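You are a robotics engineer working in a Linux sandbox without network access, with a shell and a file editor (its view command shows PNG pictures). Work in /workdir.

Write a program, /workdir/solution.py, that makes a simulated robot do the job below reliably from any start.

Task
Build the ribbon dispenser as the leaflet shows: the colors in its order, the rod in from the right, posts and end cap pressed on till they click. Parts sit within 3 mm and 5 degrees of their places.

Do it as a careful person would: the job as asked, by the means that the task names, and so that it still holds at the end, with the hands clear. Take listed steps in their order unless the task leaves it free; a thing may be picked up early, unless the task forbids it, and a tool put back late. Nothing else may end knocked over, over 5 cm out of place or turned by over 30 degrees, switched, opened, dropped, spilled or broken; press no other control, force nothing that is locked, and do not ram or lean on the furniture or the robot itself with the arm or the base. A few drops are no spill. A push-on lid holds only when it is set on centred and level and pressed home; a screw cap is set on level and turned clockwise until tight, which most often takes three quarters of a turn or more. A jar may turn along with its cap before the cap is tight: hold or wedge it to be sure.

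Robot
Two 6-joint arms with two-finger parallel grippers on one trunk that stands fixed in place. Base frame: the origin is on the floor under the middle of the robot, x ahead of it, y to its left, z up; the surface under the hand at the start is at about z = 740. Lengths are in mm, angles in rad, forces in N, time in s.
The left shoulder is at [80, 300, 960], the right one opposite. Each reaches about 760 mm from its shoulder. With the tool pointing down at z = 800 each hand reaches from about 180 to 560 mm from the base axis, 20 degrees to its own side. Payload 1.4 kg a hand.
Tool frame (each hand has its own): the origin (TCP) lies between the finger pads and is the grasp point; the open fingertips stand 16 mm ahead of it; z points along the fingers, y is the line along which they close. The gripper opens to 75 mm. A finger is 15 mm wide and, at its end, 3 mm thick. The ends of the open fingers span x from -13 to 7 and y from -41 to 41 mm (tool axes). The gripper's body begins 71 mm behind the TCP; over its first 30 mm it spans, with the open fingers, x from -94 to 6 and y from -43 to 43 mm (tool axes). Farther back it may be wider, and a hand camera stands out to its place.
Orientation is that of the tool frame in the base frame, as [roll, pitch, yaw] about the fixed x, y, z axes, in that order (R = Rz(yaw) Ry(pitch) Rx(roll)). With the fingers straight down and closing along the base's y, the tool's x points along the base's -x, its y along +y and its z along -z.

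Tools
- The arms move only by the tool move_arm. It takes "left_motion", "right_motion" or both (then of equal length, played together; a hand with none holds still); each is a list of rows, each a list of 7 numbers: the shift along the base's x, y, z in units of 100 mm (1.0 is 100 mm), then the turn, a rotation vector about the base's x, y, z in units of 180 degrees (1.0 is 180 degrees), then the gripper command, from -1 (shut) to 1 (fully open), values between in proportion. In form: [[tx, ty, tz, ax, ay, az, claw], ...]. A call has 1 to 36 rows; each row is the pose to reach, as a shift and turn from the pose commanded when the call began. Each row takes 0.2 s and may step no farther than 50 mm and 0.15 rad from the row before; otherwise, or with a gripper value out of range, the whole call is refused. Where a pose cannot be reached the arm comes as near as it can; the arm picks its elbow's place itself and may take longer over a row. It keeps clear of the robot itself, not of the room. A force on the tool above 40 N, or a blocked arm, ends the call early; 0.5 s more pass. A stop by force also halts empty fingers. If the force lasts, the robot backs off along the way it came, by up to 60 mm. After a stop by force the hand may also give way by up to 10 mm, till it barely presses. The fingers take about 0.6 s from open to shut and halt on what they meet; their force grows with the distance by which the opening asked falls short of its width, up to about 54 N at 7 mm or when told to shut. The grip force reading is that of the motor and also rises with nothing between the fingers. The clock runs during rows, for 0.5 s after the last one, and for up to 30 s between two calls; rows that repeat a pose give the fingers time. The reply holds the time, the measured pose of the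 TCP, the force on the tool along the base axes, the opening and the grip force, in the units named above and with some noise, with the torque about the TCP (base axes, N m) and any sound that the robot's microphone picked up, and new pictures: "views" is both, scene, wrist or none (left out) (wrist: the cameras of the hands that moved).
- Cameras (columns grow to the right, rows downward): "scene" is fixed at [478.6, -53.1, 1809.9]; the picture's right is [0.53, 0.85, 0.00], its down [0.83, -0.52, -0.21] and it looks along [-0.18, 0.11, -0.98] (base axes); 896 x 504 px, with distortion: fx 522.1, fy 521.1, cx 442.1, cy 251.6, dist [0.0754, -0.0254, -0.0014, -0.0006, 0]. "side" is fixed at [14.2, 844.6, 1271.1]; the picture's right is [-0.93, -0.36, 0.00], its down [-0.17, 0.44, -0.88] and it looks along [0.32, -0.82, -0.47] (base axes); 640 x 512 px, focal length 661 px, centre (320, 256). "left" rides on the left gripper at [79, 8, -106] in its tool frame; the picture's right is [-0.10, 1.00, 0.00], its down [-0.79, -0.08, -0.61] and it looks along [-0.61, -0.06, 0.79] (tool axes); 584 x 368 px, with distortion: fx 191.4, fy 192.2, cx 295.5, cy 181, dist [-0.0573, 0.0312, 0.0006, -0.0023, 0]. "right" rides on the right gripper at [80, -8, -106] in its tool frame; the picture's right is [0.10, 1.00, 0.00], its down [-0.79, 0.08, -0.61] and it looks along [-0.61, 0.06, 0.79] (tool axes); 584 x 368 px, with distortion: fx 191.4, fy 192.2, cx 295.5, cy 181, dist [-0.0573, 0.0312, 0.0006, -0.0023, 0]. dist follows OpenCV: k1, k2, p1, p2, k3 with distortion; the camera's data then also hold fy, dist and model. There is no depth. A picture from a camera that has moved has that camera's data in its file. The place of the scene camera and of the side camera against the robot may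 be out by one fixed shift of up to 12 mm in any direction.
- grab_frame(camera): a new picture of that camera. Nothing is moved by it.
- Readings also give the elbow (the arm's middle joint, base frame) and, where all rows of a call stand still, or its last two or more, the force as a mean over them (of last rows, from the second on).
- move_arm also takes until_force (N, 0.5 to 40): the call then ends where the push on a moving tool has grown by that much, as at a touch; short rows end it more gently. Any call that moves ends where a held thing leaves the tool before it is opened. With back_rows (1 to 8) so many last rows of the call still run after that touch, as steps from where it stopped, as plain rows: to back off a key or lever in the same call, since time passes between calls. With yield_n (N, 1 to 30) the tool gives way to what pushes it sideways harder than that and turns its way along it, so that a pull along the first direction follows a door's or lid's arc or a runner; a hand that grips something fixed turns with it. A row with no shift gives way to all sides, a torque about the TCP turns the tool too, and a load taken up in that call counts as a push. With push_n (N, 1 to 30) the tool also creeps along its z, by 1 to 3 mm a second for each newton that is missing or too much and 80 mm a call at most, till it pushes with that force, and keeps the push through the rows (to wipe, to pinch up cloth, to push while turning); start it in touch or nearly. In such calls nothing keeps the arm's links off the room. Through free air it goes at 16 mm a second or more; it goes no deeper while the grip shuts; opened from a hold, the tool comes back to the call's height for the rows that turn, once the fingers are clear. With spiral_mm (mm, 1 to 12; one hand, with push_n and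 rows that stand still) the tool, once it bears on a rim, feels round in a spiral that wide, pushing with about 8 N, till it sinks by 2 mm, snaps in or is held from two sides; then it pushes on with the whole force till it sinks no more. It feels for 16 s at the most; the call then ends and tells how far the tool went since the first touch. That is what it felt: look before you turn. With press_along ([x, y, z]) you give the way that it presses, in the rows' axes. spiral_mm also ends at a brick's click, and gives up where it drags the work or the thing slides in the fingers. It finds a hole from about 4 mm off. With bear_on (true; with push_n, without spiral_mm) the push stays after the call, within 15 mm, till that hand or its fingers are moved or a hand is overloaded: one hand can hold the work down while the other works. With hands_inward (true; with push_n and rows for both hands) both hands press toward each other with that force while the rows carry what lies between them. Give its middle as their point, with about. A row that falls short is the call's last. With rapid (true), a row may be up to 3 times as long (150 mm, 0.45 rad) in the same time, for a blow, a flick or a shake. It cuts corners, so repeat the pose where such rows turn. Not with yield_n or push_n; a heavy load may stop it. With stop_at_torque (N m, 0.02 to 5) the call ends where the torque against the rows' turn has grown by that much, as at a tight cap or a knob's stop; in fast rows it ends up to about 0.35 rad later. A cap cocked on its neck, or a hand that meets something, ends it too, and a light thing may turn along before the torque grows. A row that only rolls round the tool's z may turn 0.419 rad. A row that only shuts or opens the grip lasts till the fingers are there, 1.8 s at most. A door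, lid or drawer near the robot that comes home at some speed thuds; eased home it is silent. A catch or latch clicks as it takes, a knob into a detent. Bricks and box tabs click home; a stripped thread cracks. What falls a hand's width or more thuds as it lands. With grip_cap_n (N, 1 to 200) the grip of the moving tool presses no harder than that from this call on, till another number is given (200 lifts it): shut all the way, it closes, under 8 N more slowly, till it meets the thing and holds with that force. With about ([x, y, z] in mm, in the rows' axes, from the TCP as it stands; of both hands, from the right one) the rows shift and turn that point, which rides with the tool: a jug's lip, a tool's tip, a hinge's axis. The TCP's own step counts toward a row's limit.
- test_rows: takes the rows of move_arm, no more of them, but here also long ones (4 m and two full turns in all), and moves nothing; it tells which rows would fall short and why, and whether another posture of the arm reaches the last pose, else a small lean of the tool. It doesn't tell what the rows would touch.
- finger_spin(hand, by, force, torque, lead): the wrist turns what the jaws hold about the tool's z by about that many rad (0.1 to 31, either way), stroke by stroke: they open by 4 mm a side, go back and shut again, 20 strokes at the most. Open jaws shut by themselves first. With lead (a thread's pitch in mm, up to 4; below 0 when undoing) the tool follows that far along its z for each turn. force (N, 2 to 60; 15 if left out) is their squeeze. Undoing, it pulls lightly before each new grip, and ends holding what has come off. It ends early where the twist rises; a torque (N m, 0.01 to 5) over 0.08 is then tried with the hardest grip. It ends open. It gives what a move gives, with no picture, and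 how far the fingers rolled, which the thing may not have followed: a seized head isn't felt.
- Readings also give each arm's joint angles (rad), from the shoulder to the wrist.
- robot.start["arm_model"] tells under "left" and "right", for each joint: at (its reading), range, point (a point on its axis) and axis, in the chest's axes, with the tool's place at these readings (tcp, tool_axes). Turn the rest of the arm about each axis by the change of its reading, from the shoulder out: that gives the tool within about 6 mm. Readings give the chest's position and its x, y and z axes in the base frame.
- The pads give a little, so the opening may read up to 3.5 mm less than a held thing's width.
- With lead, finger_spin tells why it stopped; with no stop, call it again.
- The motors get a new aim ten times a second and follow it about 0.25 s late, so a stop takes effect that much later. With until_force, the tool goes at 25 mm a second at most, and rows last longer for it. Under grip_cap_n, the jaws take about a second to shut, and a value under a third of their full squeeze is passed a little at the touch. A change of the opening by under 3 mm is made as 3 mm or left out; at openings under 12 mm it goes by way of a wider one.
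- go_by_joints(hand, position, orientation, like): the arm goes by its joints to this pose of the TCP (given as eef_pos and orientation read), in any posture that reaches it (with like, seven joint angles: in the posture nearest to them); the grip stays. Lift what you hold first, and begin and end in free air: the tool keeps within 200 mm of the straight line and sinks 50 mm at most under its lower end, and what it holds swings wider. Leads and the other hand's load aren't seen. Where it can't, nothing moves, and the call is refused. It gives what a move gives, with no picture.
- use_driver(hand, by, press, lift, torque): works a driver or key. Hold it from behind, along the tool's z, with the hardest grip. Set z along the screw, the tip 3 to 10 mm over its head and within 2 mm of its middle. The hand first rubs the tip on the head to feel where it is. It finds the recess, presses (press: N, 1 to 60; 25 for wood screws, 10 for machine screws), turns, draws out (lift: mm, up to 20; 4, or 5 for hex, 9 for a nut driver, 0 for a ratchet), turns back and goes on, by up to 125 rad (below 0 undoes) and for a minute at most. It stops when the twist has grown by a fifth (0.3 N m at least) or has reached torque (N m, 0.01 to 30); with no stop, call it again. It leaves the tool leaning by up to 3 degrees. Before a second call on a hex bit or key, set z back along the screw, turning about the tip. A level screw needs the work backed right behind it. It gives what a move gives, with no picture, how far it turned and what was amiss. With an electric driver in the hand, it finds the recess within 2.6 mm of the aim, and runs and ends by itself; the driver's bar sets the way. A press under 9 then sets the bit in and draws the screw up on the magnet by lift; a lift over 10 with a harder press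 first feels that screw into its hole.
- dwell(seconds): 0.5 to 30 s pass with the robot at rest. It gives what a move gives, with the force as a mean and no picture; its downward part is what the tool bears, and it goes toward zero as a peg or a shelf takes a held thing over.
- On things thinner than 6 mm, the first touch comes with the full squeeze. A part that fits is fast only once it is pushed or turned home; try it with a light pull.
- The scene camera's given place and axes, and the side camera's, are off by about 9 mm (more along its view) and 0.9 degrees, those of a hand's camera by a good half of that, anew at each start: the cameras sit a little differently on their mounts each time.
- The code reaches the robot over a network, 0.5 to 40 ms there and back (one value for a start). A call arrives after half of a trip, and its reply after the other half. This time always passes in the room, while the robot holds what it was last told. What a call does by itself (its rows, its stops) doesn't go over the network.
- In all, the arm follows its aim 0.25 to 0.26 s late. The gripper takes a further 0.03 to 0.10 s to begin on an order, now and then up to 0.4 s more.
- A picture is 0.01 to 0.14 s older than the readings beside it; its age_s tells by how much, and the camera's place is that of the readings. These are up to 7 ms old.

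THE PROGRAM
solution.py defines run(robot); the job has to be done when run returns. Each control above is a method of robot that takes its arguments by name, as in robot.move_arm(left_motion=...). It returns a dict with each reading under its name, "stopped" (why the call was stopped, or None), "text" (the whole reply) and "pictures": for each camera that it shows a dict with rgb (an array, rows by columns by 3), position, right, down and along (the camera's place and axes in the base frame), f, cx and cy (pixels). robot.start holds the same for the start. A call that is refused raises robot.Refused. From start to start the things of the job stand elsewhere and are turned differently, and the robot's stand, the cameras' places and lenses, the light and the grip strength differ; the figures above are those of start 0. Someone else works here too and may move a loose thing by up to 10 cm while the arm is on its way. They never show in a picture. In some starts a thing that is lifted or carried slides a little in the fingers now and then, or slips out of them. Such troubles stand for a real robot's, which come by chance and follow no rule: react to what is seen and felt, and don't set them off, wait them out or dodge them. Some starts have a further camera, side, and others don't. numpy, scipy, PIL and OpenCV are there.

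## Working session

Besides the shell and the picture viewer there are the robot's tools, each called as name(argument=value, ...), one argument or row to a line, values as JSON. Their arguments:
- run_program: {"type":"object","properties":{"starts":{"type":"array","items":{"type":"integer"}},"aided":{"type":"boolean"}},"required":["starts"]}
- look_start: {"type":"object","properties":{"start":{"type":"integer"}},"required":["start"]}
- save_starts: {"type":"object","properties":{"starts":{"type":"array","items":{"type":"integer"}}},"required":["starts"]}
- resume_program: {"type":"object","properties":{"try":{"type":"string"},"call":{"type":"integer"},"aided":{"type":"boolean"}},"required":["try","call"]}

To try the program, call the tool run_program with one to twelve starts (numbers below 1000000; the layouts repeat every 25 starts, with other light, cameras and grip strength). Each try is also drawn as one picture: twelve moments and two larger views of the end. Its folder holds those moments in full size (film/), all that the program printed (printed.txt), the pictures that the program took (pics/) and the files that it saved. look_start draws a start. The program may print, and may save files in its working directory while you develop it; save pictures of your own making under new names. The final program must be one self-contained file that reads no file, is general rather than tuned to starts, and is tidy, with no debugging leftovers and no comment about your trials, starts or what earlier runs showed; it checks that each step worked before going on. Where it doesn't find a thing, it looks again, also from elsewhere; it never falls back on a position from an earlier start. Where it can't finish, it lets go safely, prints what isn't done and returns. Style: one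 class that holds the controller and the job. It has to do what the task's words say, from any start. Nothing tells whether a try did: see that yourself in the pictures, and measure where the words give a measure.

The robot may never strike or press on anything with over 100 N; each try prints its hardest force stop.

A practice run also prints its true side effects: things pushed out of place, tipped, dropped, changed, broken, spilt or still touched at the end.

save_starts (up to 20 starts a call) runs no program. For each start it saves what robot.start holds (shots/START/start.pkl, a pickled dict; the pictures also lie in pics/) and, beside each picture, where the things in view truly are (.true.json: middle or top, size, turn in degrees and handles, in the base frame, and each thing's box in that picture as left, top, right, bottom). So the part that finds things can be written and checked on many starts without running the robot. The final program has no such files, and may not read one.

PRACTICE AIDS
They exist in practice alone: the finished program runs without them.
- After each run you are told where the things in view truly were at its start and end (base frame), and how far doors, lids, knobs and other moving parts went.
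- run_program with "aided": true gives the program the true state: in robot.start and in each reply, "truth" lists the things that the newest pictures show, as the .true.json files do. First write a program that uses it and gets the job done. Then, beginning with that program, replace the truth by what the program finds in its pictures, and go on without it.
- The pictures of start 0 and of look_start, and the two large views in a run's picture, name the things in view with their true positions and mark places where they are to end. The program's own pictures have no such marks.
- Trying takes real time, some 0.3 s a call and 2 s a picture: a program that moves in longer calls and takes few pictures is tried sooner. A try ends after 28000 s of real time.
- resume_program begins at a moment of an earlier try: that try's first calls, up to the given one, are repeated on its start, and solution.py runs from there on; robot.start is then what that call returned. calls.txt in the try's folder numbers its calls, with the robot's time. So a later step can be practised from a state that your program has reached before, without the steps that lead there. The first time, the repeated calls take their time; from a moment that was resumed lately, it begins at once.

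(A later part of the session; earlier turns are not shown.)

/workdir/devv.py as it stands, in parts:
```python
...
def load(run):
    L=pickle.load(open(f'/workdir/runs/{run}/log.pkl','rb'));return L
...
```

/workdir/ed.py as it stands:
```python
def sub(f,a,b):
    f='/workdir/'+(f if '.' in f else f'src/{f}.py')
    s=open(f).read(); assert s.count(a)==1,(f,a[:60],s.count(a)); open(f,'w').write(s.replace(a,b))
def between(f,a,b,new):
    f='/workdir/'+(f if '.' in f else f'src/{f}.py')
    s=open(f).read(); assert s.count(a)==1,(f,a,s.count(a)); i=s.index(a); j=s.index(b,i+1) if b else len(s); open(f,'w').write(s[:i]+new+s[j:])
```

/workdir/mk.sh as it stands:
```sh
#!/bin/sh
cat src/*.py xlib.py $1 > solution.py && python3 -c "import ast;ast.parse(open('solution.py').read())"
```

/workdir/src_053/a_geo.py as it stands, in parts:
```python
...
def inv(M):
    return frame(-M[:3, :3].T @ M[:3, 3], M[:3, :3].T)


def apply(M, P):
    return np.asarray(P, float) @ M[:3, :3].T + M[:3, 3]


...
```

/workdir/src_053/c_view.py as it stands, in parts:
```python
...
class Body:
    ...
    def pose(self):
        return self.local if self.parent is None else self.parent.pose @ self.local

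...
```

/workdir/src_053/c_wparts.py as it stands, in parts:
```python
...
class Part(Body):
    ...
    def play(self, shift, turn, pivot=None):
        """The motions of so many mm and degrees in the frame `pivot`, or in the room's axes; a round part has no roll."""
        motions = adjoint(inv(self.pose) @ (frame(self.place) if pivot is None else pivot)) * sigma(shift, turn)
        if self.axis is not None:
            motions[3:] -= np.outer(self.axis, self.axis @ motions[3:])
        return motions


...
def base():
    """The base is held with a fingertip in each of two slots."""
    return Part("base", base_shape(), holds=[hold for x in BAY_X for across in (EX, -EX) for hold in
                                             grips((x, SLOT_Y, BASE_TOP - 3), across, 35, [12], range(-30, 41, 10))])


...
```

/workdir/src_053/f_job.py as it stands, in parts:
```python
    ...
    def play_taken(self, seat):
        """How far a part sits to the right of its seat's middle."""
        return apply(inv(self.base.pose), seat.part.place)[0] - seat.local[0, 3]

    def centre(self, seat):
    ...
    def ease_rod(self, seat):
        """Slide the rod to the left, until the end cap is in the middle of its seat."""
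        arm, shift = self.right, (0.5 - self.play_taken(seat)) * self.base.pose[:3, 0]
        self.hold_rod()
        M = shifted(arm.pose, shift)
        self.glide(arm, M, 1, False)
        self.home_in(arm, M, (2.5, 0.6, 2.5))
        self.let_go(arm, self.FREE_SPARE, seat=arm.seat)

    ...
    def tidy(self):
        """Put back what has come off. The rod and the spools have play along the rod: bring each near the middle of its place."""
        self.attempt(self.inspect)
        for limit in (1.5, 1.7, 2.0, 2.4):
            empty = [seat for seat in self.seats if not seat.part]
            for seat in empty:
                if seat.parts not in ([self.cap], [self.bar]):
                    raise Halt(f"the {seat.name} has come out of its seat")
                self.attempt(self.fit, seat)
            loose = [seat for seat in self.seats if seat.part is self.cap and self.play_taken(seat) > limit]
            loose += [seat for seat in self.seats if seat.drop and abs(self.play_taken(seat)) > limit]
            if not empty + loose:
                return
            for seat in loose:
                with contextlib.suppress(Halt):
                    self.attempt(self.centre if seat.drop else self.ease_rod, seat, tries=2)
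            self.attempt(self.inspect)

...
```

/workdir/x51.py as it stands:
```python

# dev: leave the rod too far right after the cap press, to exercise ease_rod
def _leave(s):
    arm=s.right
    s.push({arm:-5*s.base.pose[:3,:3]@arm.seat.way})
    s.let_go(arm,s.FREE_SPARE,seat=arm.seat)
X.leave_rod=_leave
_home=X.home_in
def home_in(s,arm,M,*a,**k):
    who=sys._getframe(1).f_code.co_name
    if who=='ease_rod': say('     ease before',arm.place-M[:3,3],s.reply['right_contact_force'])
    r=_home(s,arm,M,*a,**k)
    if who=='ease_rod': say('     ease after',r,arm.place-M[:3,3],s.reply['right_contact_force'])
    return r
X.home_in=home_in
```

View /workdir/tmp/m53a.png

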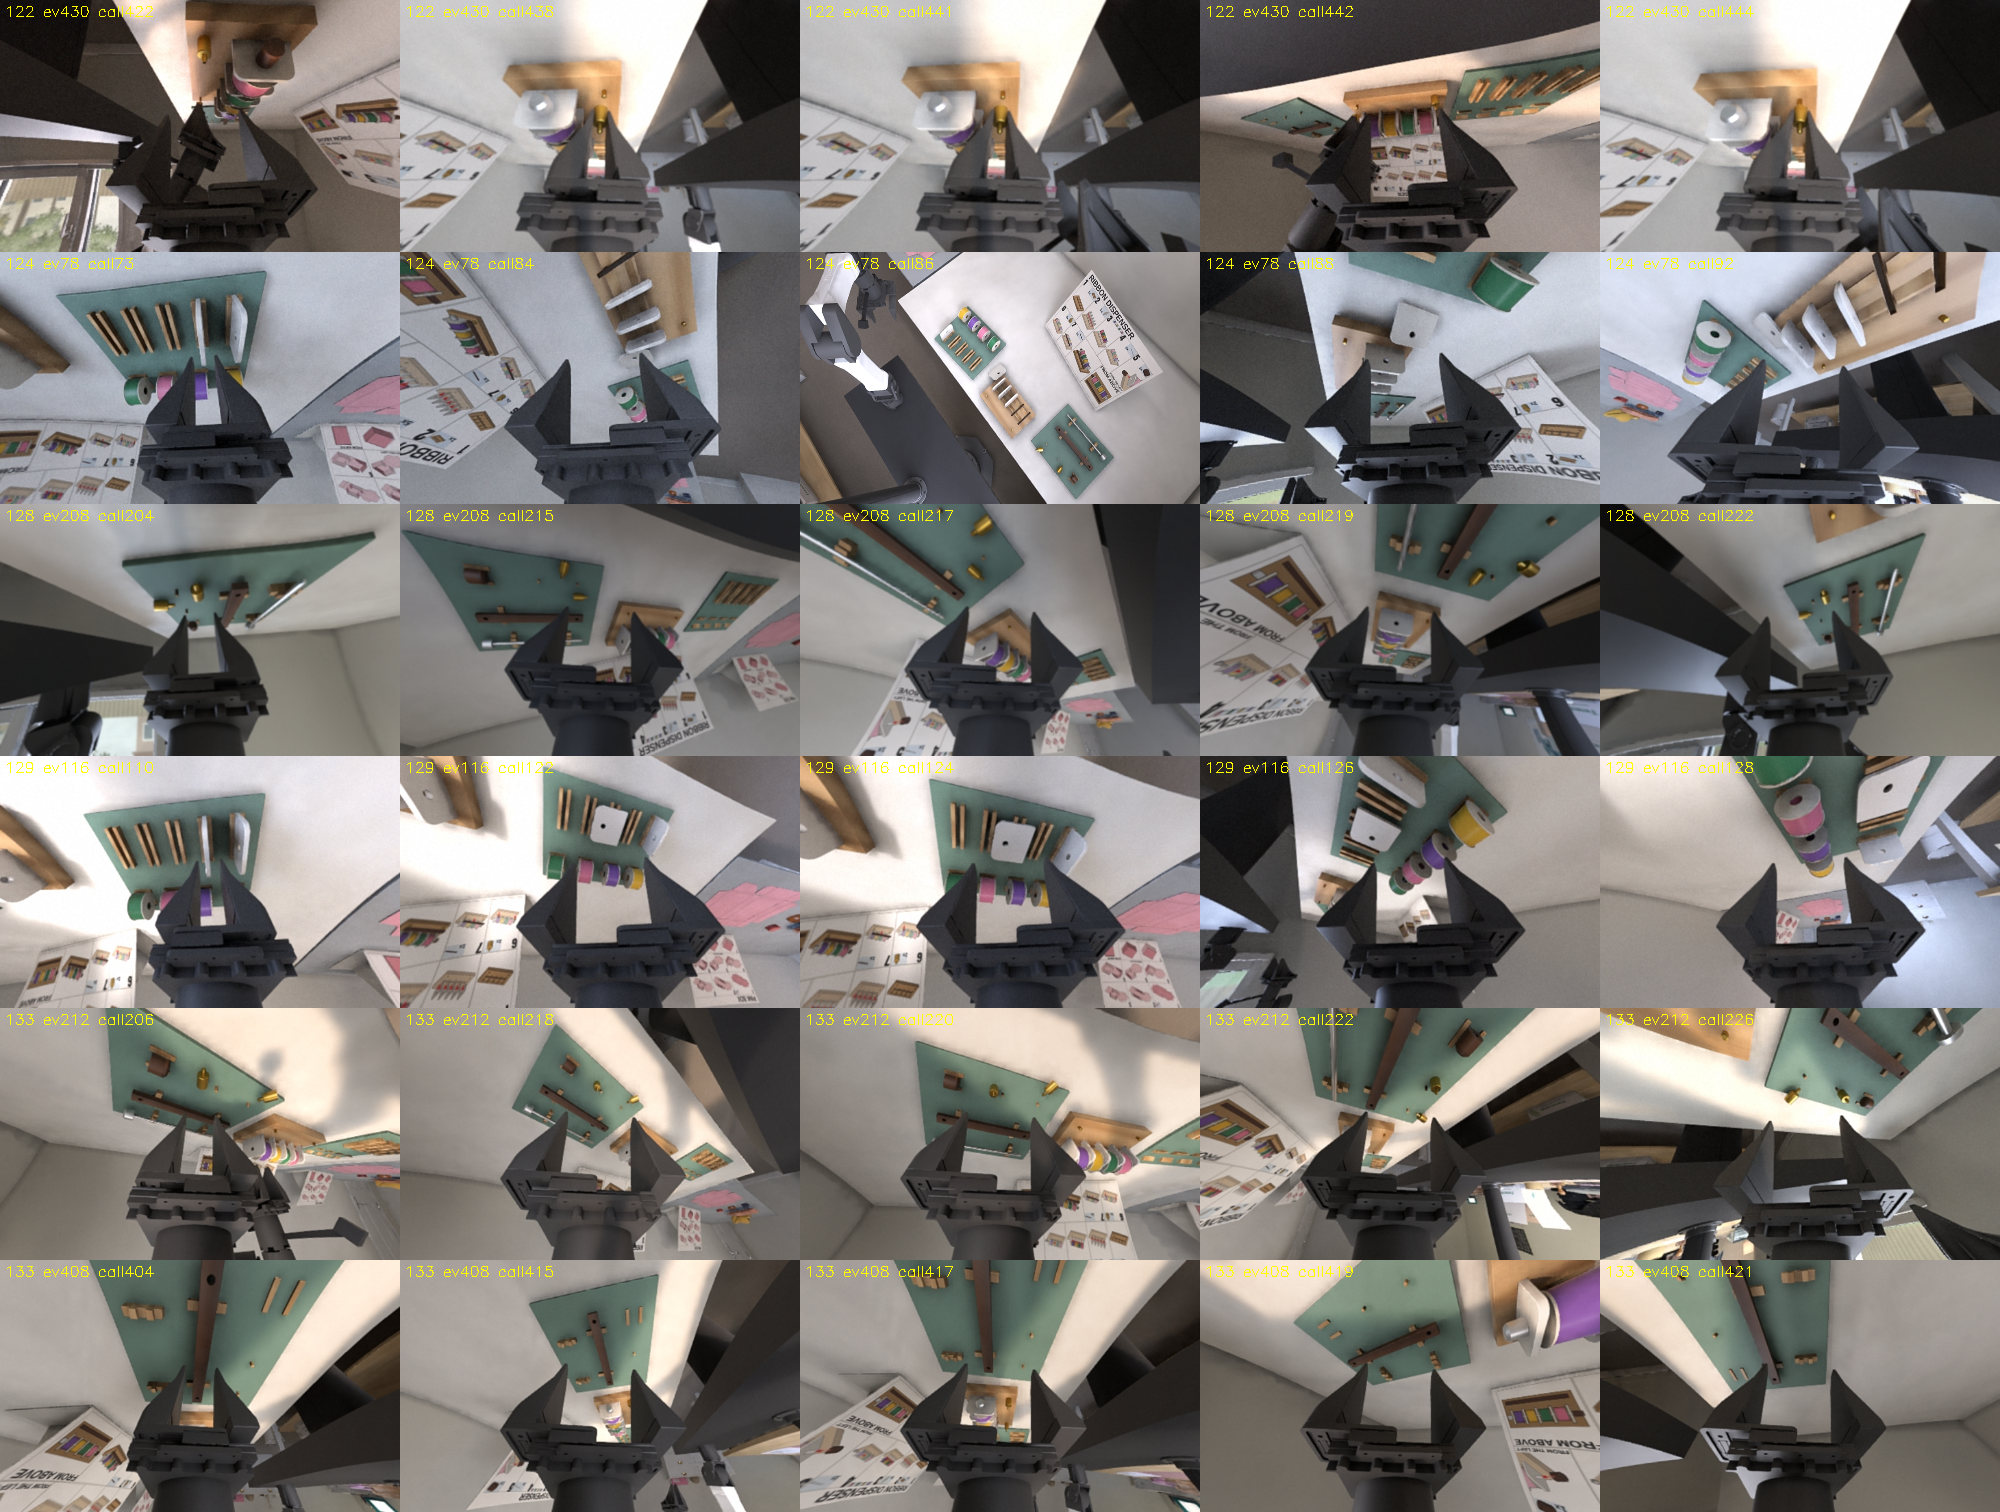

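View /workdir/tmp/m53b.png

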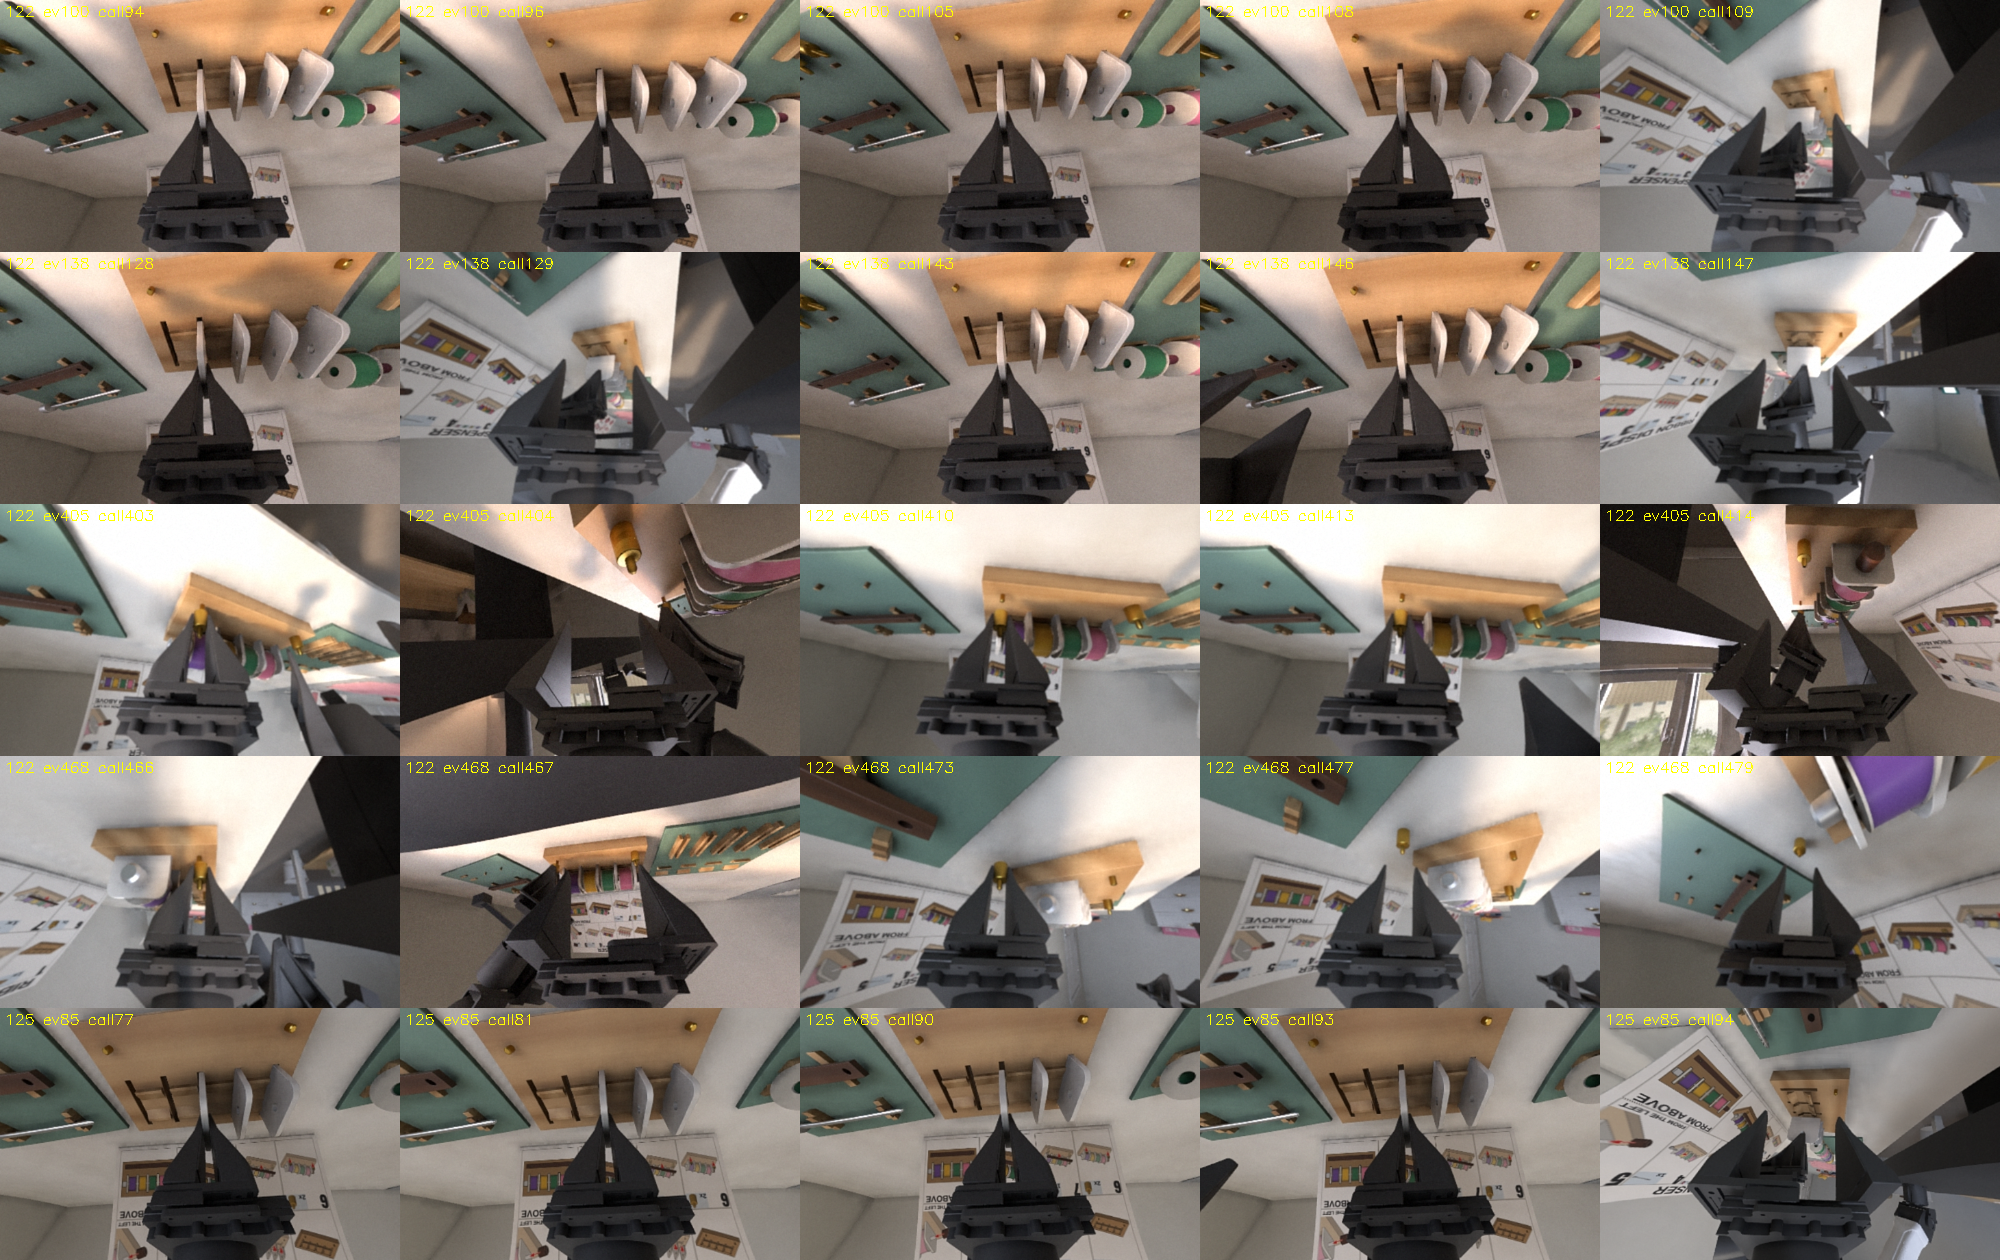

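View /workdir/tmp/m53c.png

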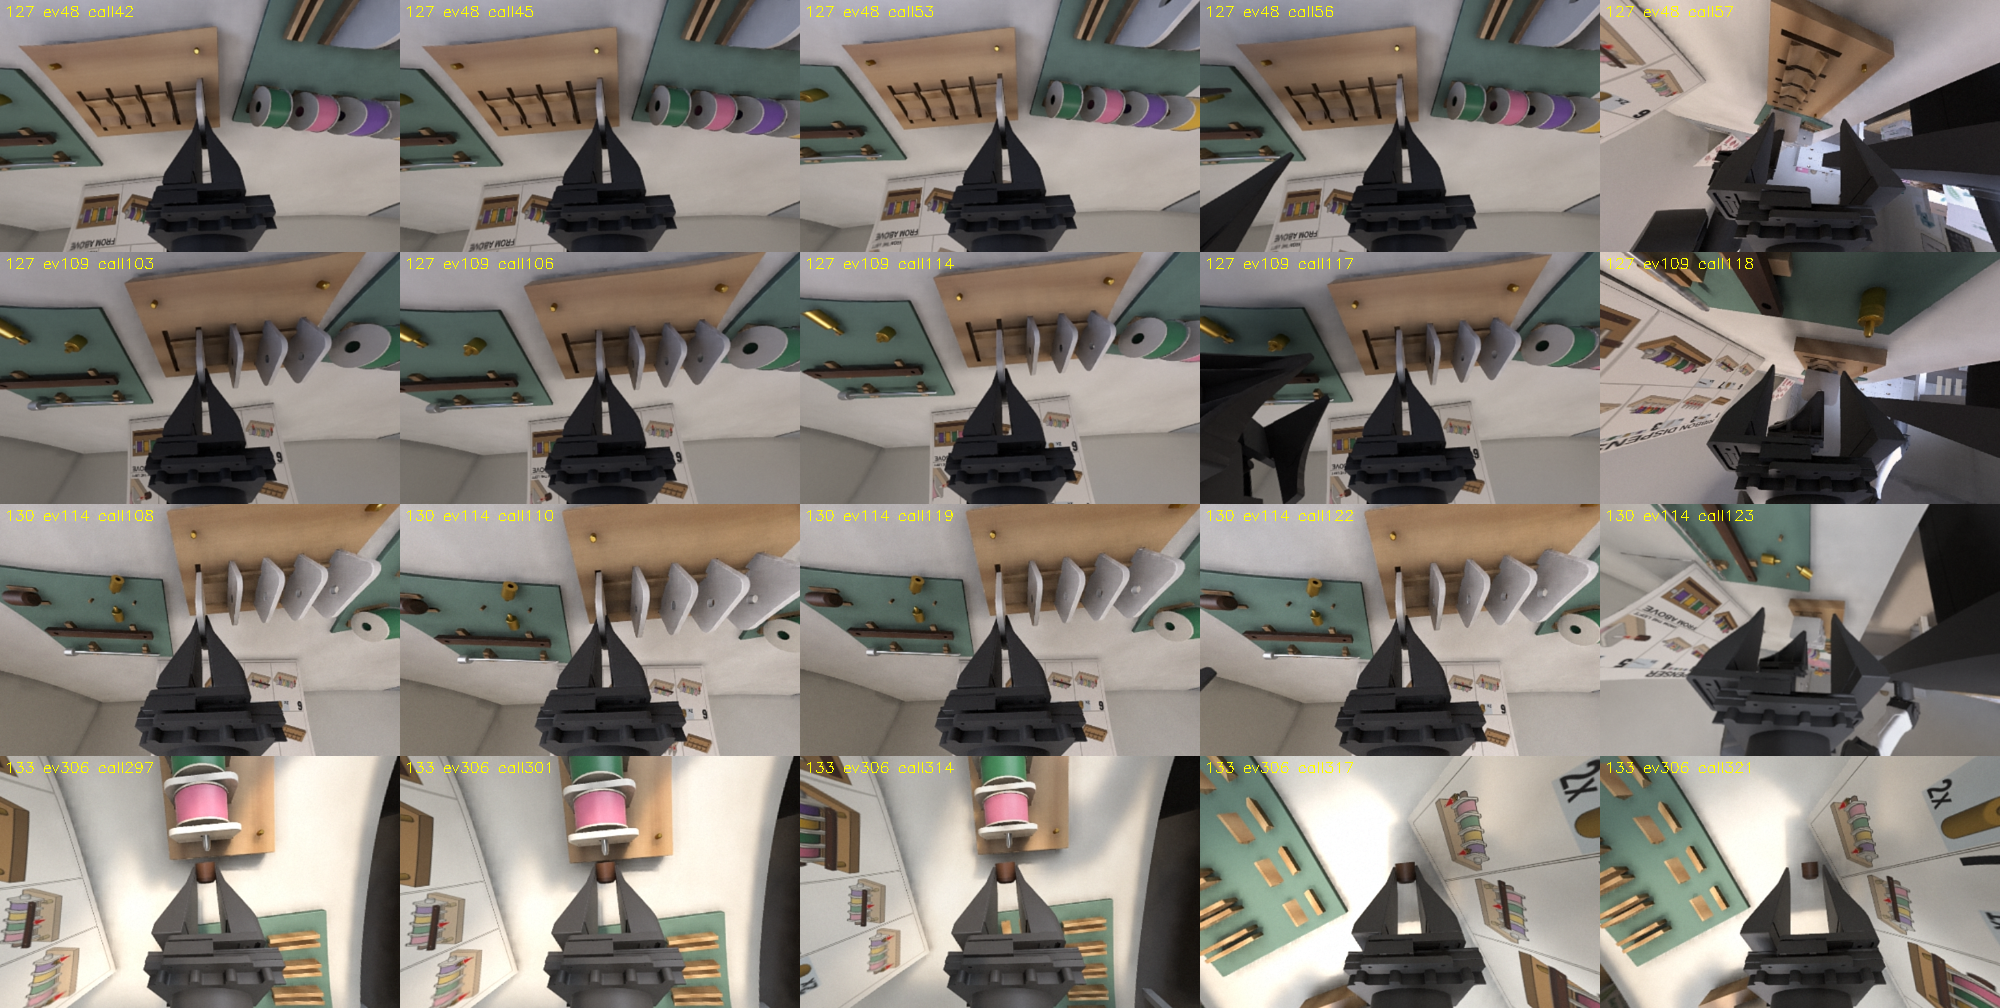

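```bash
cd /workdir && grep -n "DIVIDER_HALF\b.*=\|SLOT_FLOOR.*=\|SLOT_HALF\|HEAD_R.*=" src/b_shapes.py | head; cat > t80.py <<'E'
import glob,pickle,sys,numpy as np
class U(pickle.Unpickler):
    def find_class(s,m,n):
        try: return super().find_class(m,n)
        except Exception: return type(n,(),{})
rows=[]
for d in sorted(glob.glob('runs/0[345]*_start*')):
    sn=sorted(glob.glob(d+'/snap*.pkl'))
    if len(sn)<50: continue
    try: T=U(open(sn[-1],'rb')).load()[3]
    except Exception as e: continue
    if not T: continue
    N=lambda n:[t for t in T if n in t['name']]
    if not N('base') or not N('spool rod'): continue
    b=N('dispenser base')[0];a=np.radians(b['yaw']);ax=np.array([np.cos(a),np.sin(a),0])
    X=lambda t:(np.array(t['centre'])-b['centre'])@ax
    dv=sorted(N('divider'),key=X)
    rows.append((round(X(N('spool rod')[0]),1),d[5:],[(round(X(t)),t.get('tilt')) for t in dv],[t.get('tilt') for t in N('post')+N('bar')+N('cap')]))
print(len(rows))
for r in sorted(rows)[:12]+sorted(rows)[-3:]: print(r)
print('max divider tilt',max(t or 0 for r in rows for _,t in r[2]))
E
python3 t80.py
```

```text
76:SLOT_X, SLOT_Y, SLOT_FLOOR = 42.0 * np.arange(-2, 3), 20.0, 14.0
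81:DIVIDER_HALF, DIVIDER_HOLE = (3.0, 35.0, 31.0), 10.5
83:ROD_HALF, ROD_R, HEAD_R, HEAD_FROM = 105.0, 3.0, 11.0, 89.0
134:    return [shaft, lathe([(HEAD_FROM, HEAD_R), (ROD_HALF, HEAD_R)], "steel", axis=0)]
36
(np.float64(-2.3), '047_start21', [(-84, 0), (-42, 0), (0, 0), (41, 3), (82, 4)], [0, 0, 0, 90])
(np.float64(-2.0), '047_start3', [(-84, 1), (-42, 0), (0, 0), (42, 0), (82, 4)], [0, 0, 0, 90])
(np.float64(-1.7), '047_start9', [(-85, 0), (-43, 0), (0, 0), (42, 0), (82, 4)], [0, 0, 0, 90])
(np.float64(-1.7), '051_start112', [(-84, 0), (-42, 1), (0, 0), (42, 0), (82, 4)], [0, 0, 0, 90])
(np.float64(-1.3), '034_start9', [(-84, 0), (-42, 0), (0, 0), (43, 0), (83, 3)], [0, 0, 0, 90])
(np.float64(-1.3), '047_start12', [(-84, 0), (-41, 0), (0, 0), (43, 0), (83, 4)], [0, 0, 0, 90])
(np.float64(-0.7), '034_start15', [(-84, 1), (-43, 0), (0, 0), (42, 0), (83, 2)], [0, 0, 0, 90])
(np.float64(0.0), '052_start118', [(-84, 0), (-42, 0), (0, 0), (42, 0), (84, 0)], [0, 0, 0, 90])
(np.float64(0.3), '052_start121', [(-84, 1), (-42, 0), (-1, 0), (42, 0), (83, 0)], [0, 0, 0, 90])
(np.float64(0.7), '051_start115', [(-84, 0), (-41, 0), (0, 0), (42, 0), (83, 2)], [0, 0, 0, 90])
(np.float64(1.0), '051_start118', [(-82, 3), (-42, 0), (0, 0), (43, 0), (85, 0)], [0, 0, 0, 90])
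(np.float64(1.0), '052_start110', [(-85, 0), (-43, 0), (0, 0), (42, 0), (84, 0)], [0, 0, 0, 90])
(np.float64(303.5), '033_start11', [(-85, 0), (-43, 0), (-3, 4), (41, 0), (83, 0)], [90, 90, 0, 90])
(np.float64(318.0), '033_start13', [(-84, 0), (-42, 0), (0, 0), (42, 0), (84, 0)], [90, 90, 0, 90])
(np.float64(329.5), '032_start16', [(-81, 4), (-41, 0), (1, 0), (43, 0), (85, 0)], [0, 90, 0, 90])
max divider tilt 90
```

```bash
cd /workdir && python3 - <<'E'
from ed import *
sub('f_job','''        """How far a part sits to the right of its seat's middle."""
        return apply(inv(self.base.pose), seat.part.place)[0] - seat.local[0, 3]
''','''        """How far a part sits to the right of the middle of its play. For the end cap, that is a little off where it is pressed on."""
        return apply(inv(self.base.pose), seat.part.place)[0] - seat.local[0, 3] - 0.6 * (seat.part is self.cap)
''')
sub('f_job','''        """Slide the rod to the left, until the end cap is in the middle of its seat."""
        arm, shift = self.right, (0.5 - self.play_taken(seat)) * self.base.pose[:3, 0]
''','''        """Slide the rod along its holes, until the end cap is in the middle of its play."""
        arm, shift = self.right, -self.play_taken(seat) * self.base.pose[:3, 0]
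''')
sub('f_job','''if seat.part is self.cap and self.play_taken(seat) > limit]''','''if seat.part is self.cap and abs(self.play_taken(seat)) > limit - 0.6]''')
E
sed -e 's/too far right/too far left/' -e 's/arm:-5\*/arm:10*/' x51.py > x52.py; cat x52.py | head -7; ./mk.sh x52.py
```

```text
# dev: leave the rod too far left after the cap press, to exercise ease_rod
def _leave(s):
    arm=s.right
    s.push({arm:10*s.base.pose[:3,:3]@arm.seat.way})
    s.let_go(arm,s.FREE_SPARE,seat=arm.seat)
X.leave_rod=_leave
```

run_program(
  starts=[128,131,132,120,3,21],
  aided=true,
)

```text
start 128: the program ran to its end; ended at 782 s after 426 calls; force stops 0; side effects: none; picture: runs/054_start128/film.png
truly, at the start (base frame, mm): dispenser base middle [348.0, -13.0, 758.0], turned -165.0 degrees; white divider middle [258.0, 431.0, 779.0], turned -89.0 degrees; white divider middle [259.0, 385.0, 779.0], turned -89.0 degrees; white divider middle [260.0, 339.0, 779.0], turned -89.0 degrees; white divider middle [261.0, 293.0, 779.0], turned -89.0 degrees; white divider middle [262.0, 247.0, 779.0], turned -89.0 degrees; pink ribbon spool middle [377.0, 310.0, 776.0], turned 1.0 degrees; green ribbon spool middle [378.0, 246.0, 776.0], turned 1.0 degrees; yellow ribbon spool middle [373.0, 438.0, 776.0], turned 1.0 degrees; purple ribbon spool middle [375.0, 374.0, 776.0], turned 1.0 degrees; spool rod middle [433.0, -279.0, 764.0], turned -179.0 degrees; dark guide bar middle [367.0, -279.0, 760.0], turned -89.0 degrees; rod end cap middle [293.0, -355.0, 759.0], turned 1.0 degrees; brass guide post middle [267.0, -227.0, 756.0], turned -12.0 degrees; brass guide post middle [289.0, -250.0, 756.0], turned 37.0 degrees; spool board middle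 [315.0, 340.0, 750.0], turned -89.0 degrees
truly, at the end (base frame, mm): dispenser base middle [404.0, 10.0, 758.0], turned -89.0 degrees; white divider middle [424.0, -73.0, 785.0], turned 91.0 degrees; white divider middle [424.0, -32.0, 785.0], turned -89.0 degrees; white divider middle [423.0, 10.0, 785.0], turned -89.0 degrees; white divider middle [423.0, 53.0, 785.0], turned -89.0 degrees; white divider middle [423.0, 94.0, 785.0], turned -89.0 degrees; pink ribbon spool middle [423.0, 74.0, 794.0], turned 1.0 degrees; green ribbon spool middle [424.0, 32.0, 794.0], turned -178.0 degrees; yellow ribbon spool middle [425.0, -10.0, 794.0], turned 1.0 degrees; purple ribbon spool middle [425.0, -51.0, 794.0], turned 1.0 degrees; spool rod middle [424.0, 9.0, 794.0], turned -180.0 degrees; dark guide bar middle [356.0, 10.0, 791.0], turned -89.0 degrees; rod end cap middle [424.0, 110.0, 794.0], turned 0.0 degrees; brass guide post middle [357.0, -75.0, 781.0], turned -20.0 degrees; brass guide post middle [354.0, 93.0, 781.0], turned -36.0 degrees; rod board middle [362.0, -279.0, 752.0], turned -89.0 degrees
The dispenser is built.

start 131: the program ran to its end; ended at 848 s after 449 calls; force stops 0; side effects: none; picture: runs/054_start131/film.png
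truly, at the start (base frame, mm): dispenser base middle [361.0, 76.0, 758.0], turned 156.0 degrees; white divider middle [320.0, 447.0, 779.0], turned -85.0 degrees; white divider middle [323.0, 401.0, 779.0], turned -85.0 degrees; white divider middle [327.0, 355.0, 779.0], turned -85.0 degrees; white divider middle [331.0, 309.0, 779.0], turned -85.0 degrees; white divider middle [335.0, 264.0, 779.0], turned -85.0 degrees; pink ribbon spool middle [445.0, 333.0, 776.0], turned 5.0 degrees; green ribbon spool middle [451.0, 269.0, 776.0], turned 5.0 degrees; yellow ribbon spool middle [435.0, 460.0, 776.0], turned 5.0 degrees; purple ribbon spool middle [440.0, 397.0, 776.0], turned 5.0 degrees; spool rod middle [466.0, -189.0, 764.0], turned -173.0 degrees; dark guide bar middle [401.0, -196.0, 760.0], turned -83.0 degrees; rod end cap middle [335.0, -279.0, 759.0], turned 7.0 degrees; brass guide post middle [264.0, -160.0, 748.0], turned -178.0 degrees; brass guide post middle [342.0, -161.0, 756.0], turned 28.0 degrees; spool board middle [382.0, 360.0, 750.0], turned -85.0 degrees
truly, at the end (base frame, mm): dispenser base middle [398.0, 77.0, 758.0], turned -95.0 degrees; white divider middle [411.0, -7.0, 785.0], turned -95.0 degrees; white divider middle [415.0, 35.0, 785.0], turned -95.0 degrees; white divider middle [417.0, 76.0, 785.0], turned -95.0 degrees; white divider middle [421.0, 117.0, 785.0], turned -95.0 degrees; white divider middle [424.0, 158.0, 785.0], turned -95.0 degrees; pink ribbon spool middle [423.0, 138.0, 794.0], turned -5.0 degrees; green ribbon spool middle [419.0, 95.0, 794.0], turned -5.0 degrees; yellow ribbon spool middle [415.0, 55.0, 794.0], turned -4.0 degrees; purple ribbon spool middle [413.0, 15.0, 794.0], turned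 -5.0 degrees; spool rod middle [418.0, 74.0, 794.0], turned 176.0 degrees; dark guide bar middle [350.0, 81.0, 791.0], turned -95.0 degrees; rod end cap middle [426.0, 175.0, 794.0], turned -9.0 degrees; brass guide post middle [357.0, 165.0, 781.0], turned -64.0 degrees; brass guide post middle [343.0, -3.0, 781.0], turned -14.0 degrees; spool board middle [382.0, 360.0, 750.0], turned -85.0 degrees
The dispenser is built.

start 132: the program ran to its end; ended at 803 s after 489 calls; force stops 0; side effects: none; picture: runs/054_start132/film.png
truly, at the start (base frame, mm): dispenser base middle [365.0, 118.0, 758.0], turned -177.0 degrees; white divider middle [333.0, 476.0, 779.0], turned -98.0 degrees; white divider middle [327.0, 431.0, 779.0], turned -98.0 degrees; white divider middle [320.0, 385.0, 779.0], turned -98.0 degrees; white divider middle [314.0, 340.0, 779.0], turned -98.0 degrees; white divider middle [308.0, 294.0, 779.0], turned -98.0 degrees; pink ribbon spool middle [431.0, 338.0, 776.0], turned -8.0 degrees; green ribbon spool middle [423.0, 275.0, 776.0], turned -8.0 degrees; yellow ribbon spool middle [448.0, 465.0, 776.0], turned -8.0 degrees; purple ribbon spool middle [440.0, 402.0, 776.0], turned -8.0 degrees; spool rod middle [485.0, -234.0, 764.0], turned -175.0 degrees; dark guide bar middle [419.0, -239.0, 760.0], turned -85.0 degrees; rod end cap middle [350.0, -320.0, 759.0], turned 5.0 degrees; brass guide post middle [270.0, -163.0, 748.0], turned 141.0 degrees; brass guide post middle [340.0, -203.0, 756.0], turned -4.0 degrees; spool board middle [375.0, 378.0, 750.0], turned -98.0 degrees
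truly, at the end (base frame, mm): dispenser base middle [388.0, 37.0, 758.0], turned -89.0 degrees; white divider middle [410.0, -46.0, 785.0], turned -89.0 degrees; white divider middle [409.0, -5.0, 785.0], turned -89.0 degrees; white divider middle [408.0, 39.0, 785.0], turned -89.0 degrees; white divider middle [407.0, 80.0, 785.0], turned -89.0 degrees; white divider middle [406.0, 122.0, 785.0], turned -89.0 degrees; pink ribbon spool middle [407.0, 100.0, 794.0], turned 1.0 degrees; green ribbon spool middle [408.0, 60.0, 794.0], turned 1.0 degrees; yellow ribbon spool middle [408.0, 19.0, 794.0], turned 1.0 degrees; purple ribbon spool middle [410.0, -25.0, 794.0], turned 1.0 degrees; spool rod middle [407.0, 36.0, 794.0], turned 2.0 degrees; dark guide bar middle [340.0, 37.0, 791.0], turned -89.0 degrees; rod end cap middle [405.0, 137.0, 794.0], turned 179.0 degrees; brass guide post middle [339.0, 120.0, 781.0], turned -29.0 degrees; brass guide post middle [342.0, -48.0, 781.0], turned -159.0 degrees; spool board middle [375.0, 377.0, 750.0], turned -98.0 degrees
The dispenser is built.

start 120: the program ran to its end; ended at 721 s after 412 calls; force stops 0; side effects: none; picture: runs/054_start120/film.png
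truly, at the start (base frame, mm): dispenser base middle [471.0, 181.0, 758.0], turned 159.0 degrees; white divider middle [346.0, 575.0, 779.0], turned -81.0 degrees; white divider middle [354.0, 529.0, 779.0], turned -81.0 degrees; white divider middle [361.0, 484.0, 779.0], turned -81.0 degrees; white divider middle [369.0, 439.0, 779.0], turned -81.0 degrees; white divider middle [376.0, 393.0, 779.0], turned -81.0 degrees; pink ribbon spool middle [481.0, 471.0, 776.0], turned 9.0 degrees; green ribbon spool middle [491.0, 408.0, 776.0], turned 9.0 degrees; yellow ribbon spool middle [460.0, 598.0, 776.0], turned 9.0 degrees; purple ribbon spool middle [471.0, 534.0, 776.0], turned 9.0 degrees; spool rod middle [520.0, -130.0, 764.0], turned -172.0 degrees; dark guide bar middle [454.0, -138.0, 760.0], turned -82.0 degrees; rod end cap middle [390.0, -223.0, 759.0], turned 8.0 degrees; brass guide post middle [374.0, -100.0, 756.0], turned 174.0 degrees; brass guide post middle [402.0, -133.0, 756.0], turned 8.0 degrees; spool board middle [416.0, 493.0, 750.0], turned -81.0 degrees
truly, at the end (base frame, mm): dispenser base middle [385.0, 119.0, 758.0], turned -93.0 degrees; white divider middle [400.0, 36.0, 785.0], turned -93.0 degrees; white divider middle [402.0, 76.0, 785.0], turned -94.0 degrees; white divider middle [404.0, 118.0, 785.0], turned -94.0 degrees; white divider middle [407.0, 160.0, 785.0], turned -94.0 degrees; white divider middle [410.0, 201.0, 785.0], turned -93.0 degrees; pink ribbon spool middle [408.0, 181.0, 794.0], turned -3.0 degrees; green ribbon spool middle [406.0, 138.0, 794.0], turned 177.0 degrees; yellow ribbon spool middle [404.0, 98.0, 794.0], turned 177.0 degrees; purple ribbon spool middle [401.0, 57.0, 794.0], turned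 -4.0 degrees; spool rod middle [405.0, 118.0, 794.0], turned 176.0 degrees; dark guide bar middle [337.0, 123.0, 791.0], turned -93.0 degrees; rod end cap middle [412.0, 219.0, 794.0], turned 176.0 degrees; brass guide post middle [332.0, 38.0, 781.0], turned -73.0 degrees; brass guide post middle [342.0, 206.0, 781.0], turned -4.0 degrees; spool board middle [416.0, 493.0, 750.0], turned -81.0 degrees
The dispenser is built.

start 3: the program ran to its end; ended at 670 s after 368 calls; force stops 0; side effects: none; picture: runs/054_start3/film.png
truly, at the start (base frame, mm): dispenser base middle [348.0, -13.0, 758.0], turned -165.0 degrees; white divider middle [258.0, 431.0, 779.0], turned -89.0 degrees; white divider middle [259.0, 385.0, 779.0], turned -89.0 degrees; white divider middle [260.0, 339.0, 779.0], turned -89.0 degrees; white divider middle [261.0, 293.0, 779.0], turned -89.0 degrees; white divider middle [263.0, 247.0, 779.0], turned -89.0 degrees; pink ribbon spool middle [377.0, 310.0, 776.0], turned 1.0 degrees; green ribbon spool middle [379.0, 246.0, 776.0], turned 1.0 degrees; yellow ribbon spool middle [374.0, 438.0, 776.0], turned 1.0 degrees; purple ribbon spool middle [375.0, 374.0, 776.0], turned 1.0 degrees; spool rod middle [433.0, -279.0, 764.0], turned -179.0 degrees; dark guide bar middle [367.0, -279.0, 760.0], turned -89.0 degrees; rod end cap middle [293.0, -355.0, 759.0], turned 1.0 degrees; brass guide post middle [267.0, -227.0, 756.0], turned -12.0 degrees; brass guide post middle [289.0, -250.0, 756.0], turned 37.0 degrees; spool board middle [315.0, 340.0, 750.0], turned -89.0 degrees
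truly, at the end (base frame, mm): dispenser base middle [389.0, 12.0, 758.0], turned -91.0 degrees; white divider middle [409.0, -71.0, 785.0], turned 89.0 degrees; white divider middle [409.0, -31.0, 785.0], turned -91.0 degrees; white divider middle [409.0, 12.0, 785.0], turned -91.0 degrees; white divider middle [410.0, 53.0, 785.0], turned -90.0 degrees; white divider middle [410.0, 95.0, 785.0], turned -91.0 degrees; pink ribbon spool middle [410.0, 74.0, 794.0], turned -1.0 degrees; green ribbon spool middle [410.0, 32.0, 794.0], turned -1.0 degrees; yellow ribbon spool middle [409.0, -9.0, 794.0], turned -1.0 degrees; purple ribbon spool middle [409.0, -51.0, 794.0], turned -1.0 degrees; spool rod middle [409.0, 10.0, 794.0], turned 180.0 degrees; dark guide bar middle [341.0, 13.0, 791.0], turned -91.0 degrees; rod end cap middle [409.0, 111.0, 794.0], turned -1.0 degrees; brass guide post middle [340.0, -72.0, 781.0], turned -40.0 degrees; brass guide post middle [343.0, 96.0, 781.0], turned -35.0 degrees; rod board middle [362.0, -279.0, 752.0], turned -89.0 degrees
The dispenser is built.

start 21: the program ran to its end; ended at 681 s after 374 calls; force stops 0; side effects: none; picture: runs/054_start21/film.png
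truly, at the start (base frame, mm): dispenser base middle [399.0, -51.0, 758.0], turned -99.0 degrees; white divider middle [267.0, 356.0, 779.0], turned -91.0 degrees; white divider middle [266.0, 310.0, 779.0], turned -91.0 degrees; white divider middle [265.0, 264.0, 779.0], turned -91.0 degrees; white divider middle [264.0, 218.0, 779.0], turned -91.0 degrees; white divider middle [263.0, 172.0, 779.0], turned -91.0 degrees; pink ribbon spool middle [380.0, 230.0, 776.0], turned -1.0 degrees; green ribbon spool middle [379.0, 166.0, 776.0], turned -1.0 degrees; yellow ribbon spool middle [383.0, 358.0, 776.0], turned -1.0 degrees; purple ribbon spool middle [381.0, 294.0, 776.0], turned -1.0 degrees; spool rod middle [428.0, -318.0, 764.0], turned -177.0 degrees; dark guide bar middle [363.0, -321.0, 760.0], turned -87.0 degrees; rod end cap middle [292.0, -400.0, 759.0], turned 3.0 degrees; brass guide post middle [249.0, -243.0, 756.0], turned -162.0 degrees; brass guide post middle [302.0, -284.0, 756.0], turned -27.0 degrees; spool board middle [320.0, 263.0, 750.0], turned -91.0 degrees
truly, at the end (base frame, mm): dispenser base middle [398.0, -3.0, 758.0], turned -91.0 degrees; white divider middle [417.0, -87.0, 785.0], turned 89.0 degrees; white divider middle [417.0, -45.0, 785.0], turned -91.0 degrees; white divider middle [418.0, -3.0, 785.0], turned -91.0 degrees; white divider middle [418.0, 39.0, 785.0], turned -91.0 degrees; white divider middle [419.0, 80.0, 785.0], turned -91.0 degrees; pink ribbon spool middle [419.0, 60.0, 794.0], turned -1.0 degrees; green ribbon spool middle [419.0, 17.0, 794.0], turned -1.0 degrees; yellow ribbon spool middle [419.0, -24.0, 794.0], turned -1.0 degrees; purple ribbon spool middle [416.0, -65.0, 794.0],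 turned 0.0 degrees; spool rod middle [418.0, -4.0, 794.0], turned 179.0 degrees; dark guide bar middle [351.0, -2.0, 791.0], turned 89.0 degrees; rod end cap middle [419.0, 97.0, 794.0], turned 0.0 degrees; brass guide post middle [349.0, -86.0, 781.0], turned -174.0 degrees; brass guide post middle [351.0, 82.0, 781.0], turned -21.0 degrees; rod board middle [357.0, -321.0, 752.0], turned -87.0 degrees
The dispenser is built.
```

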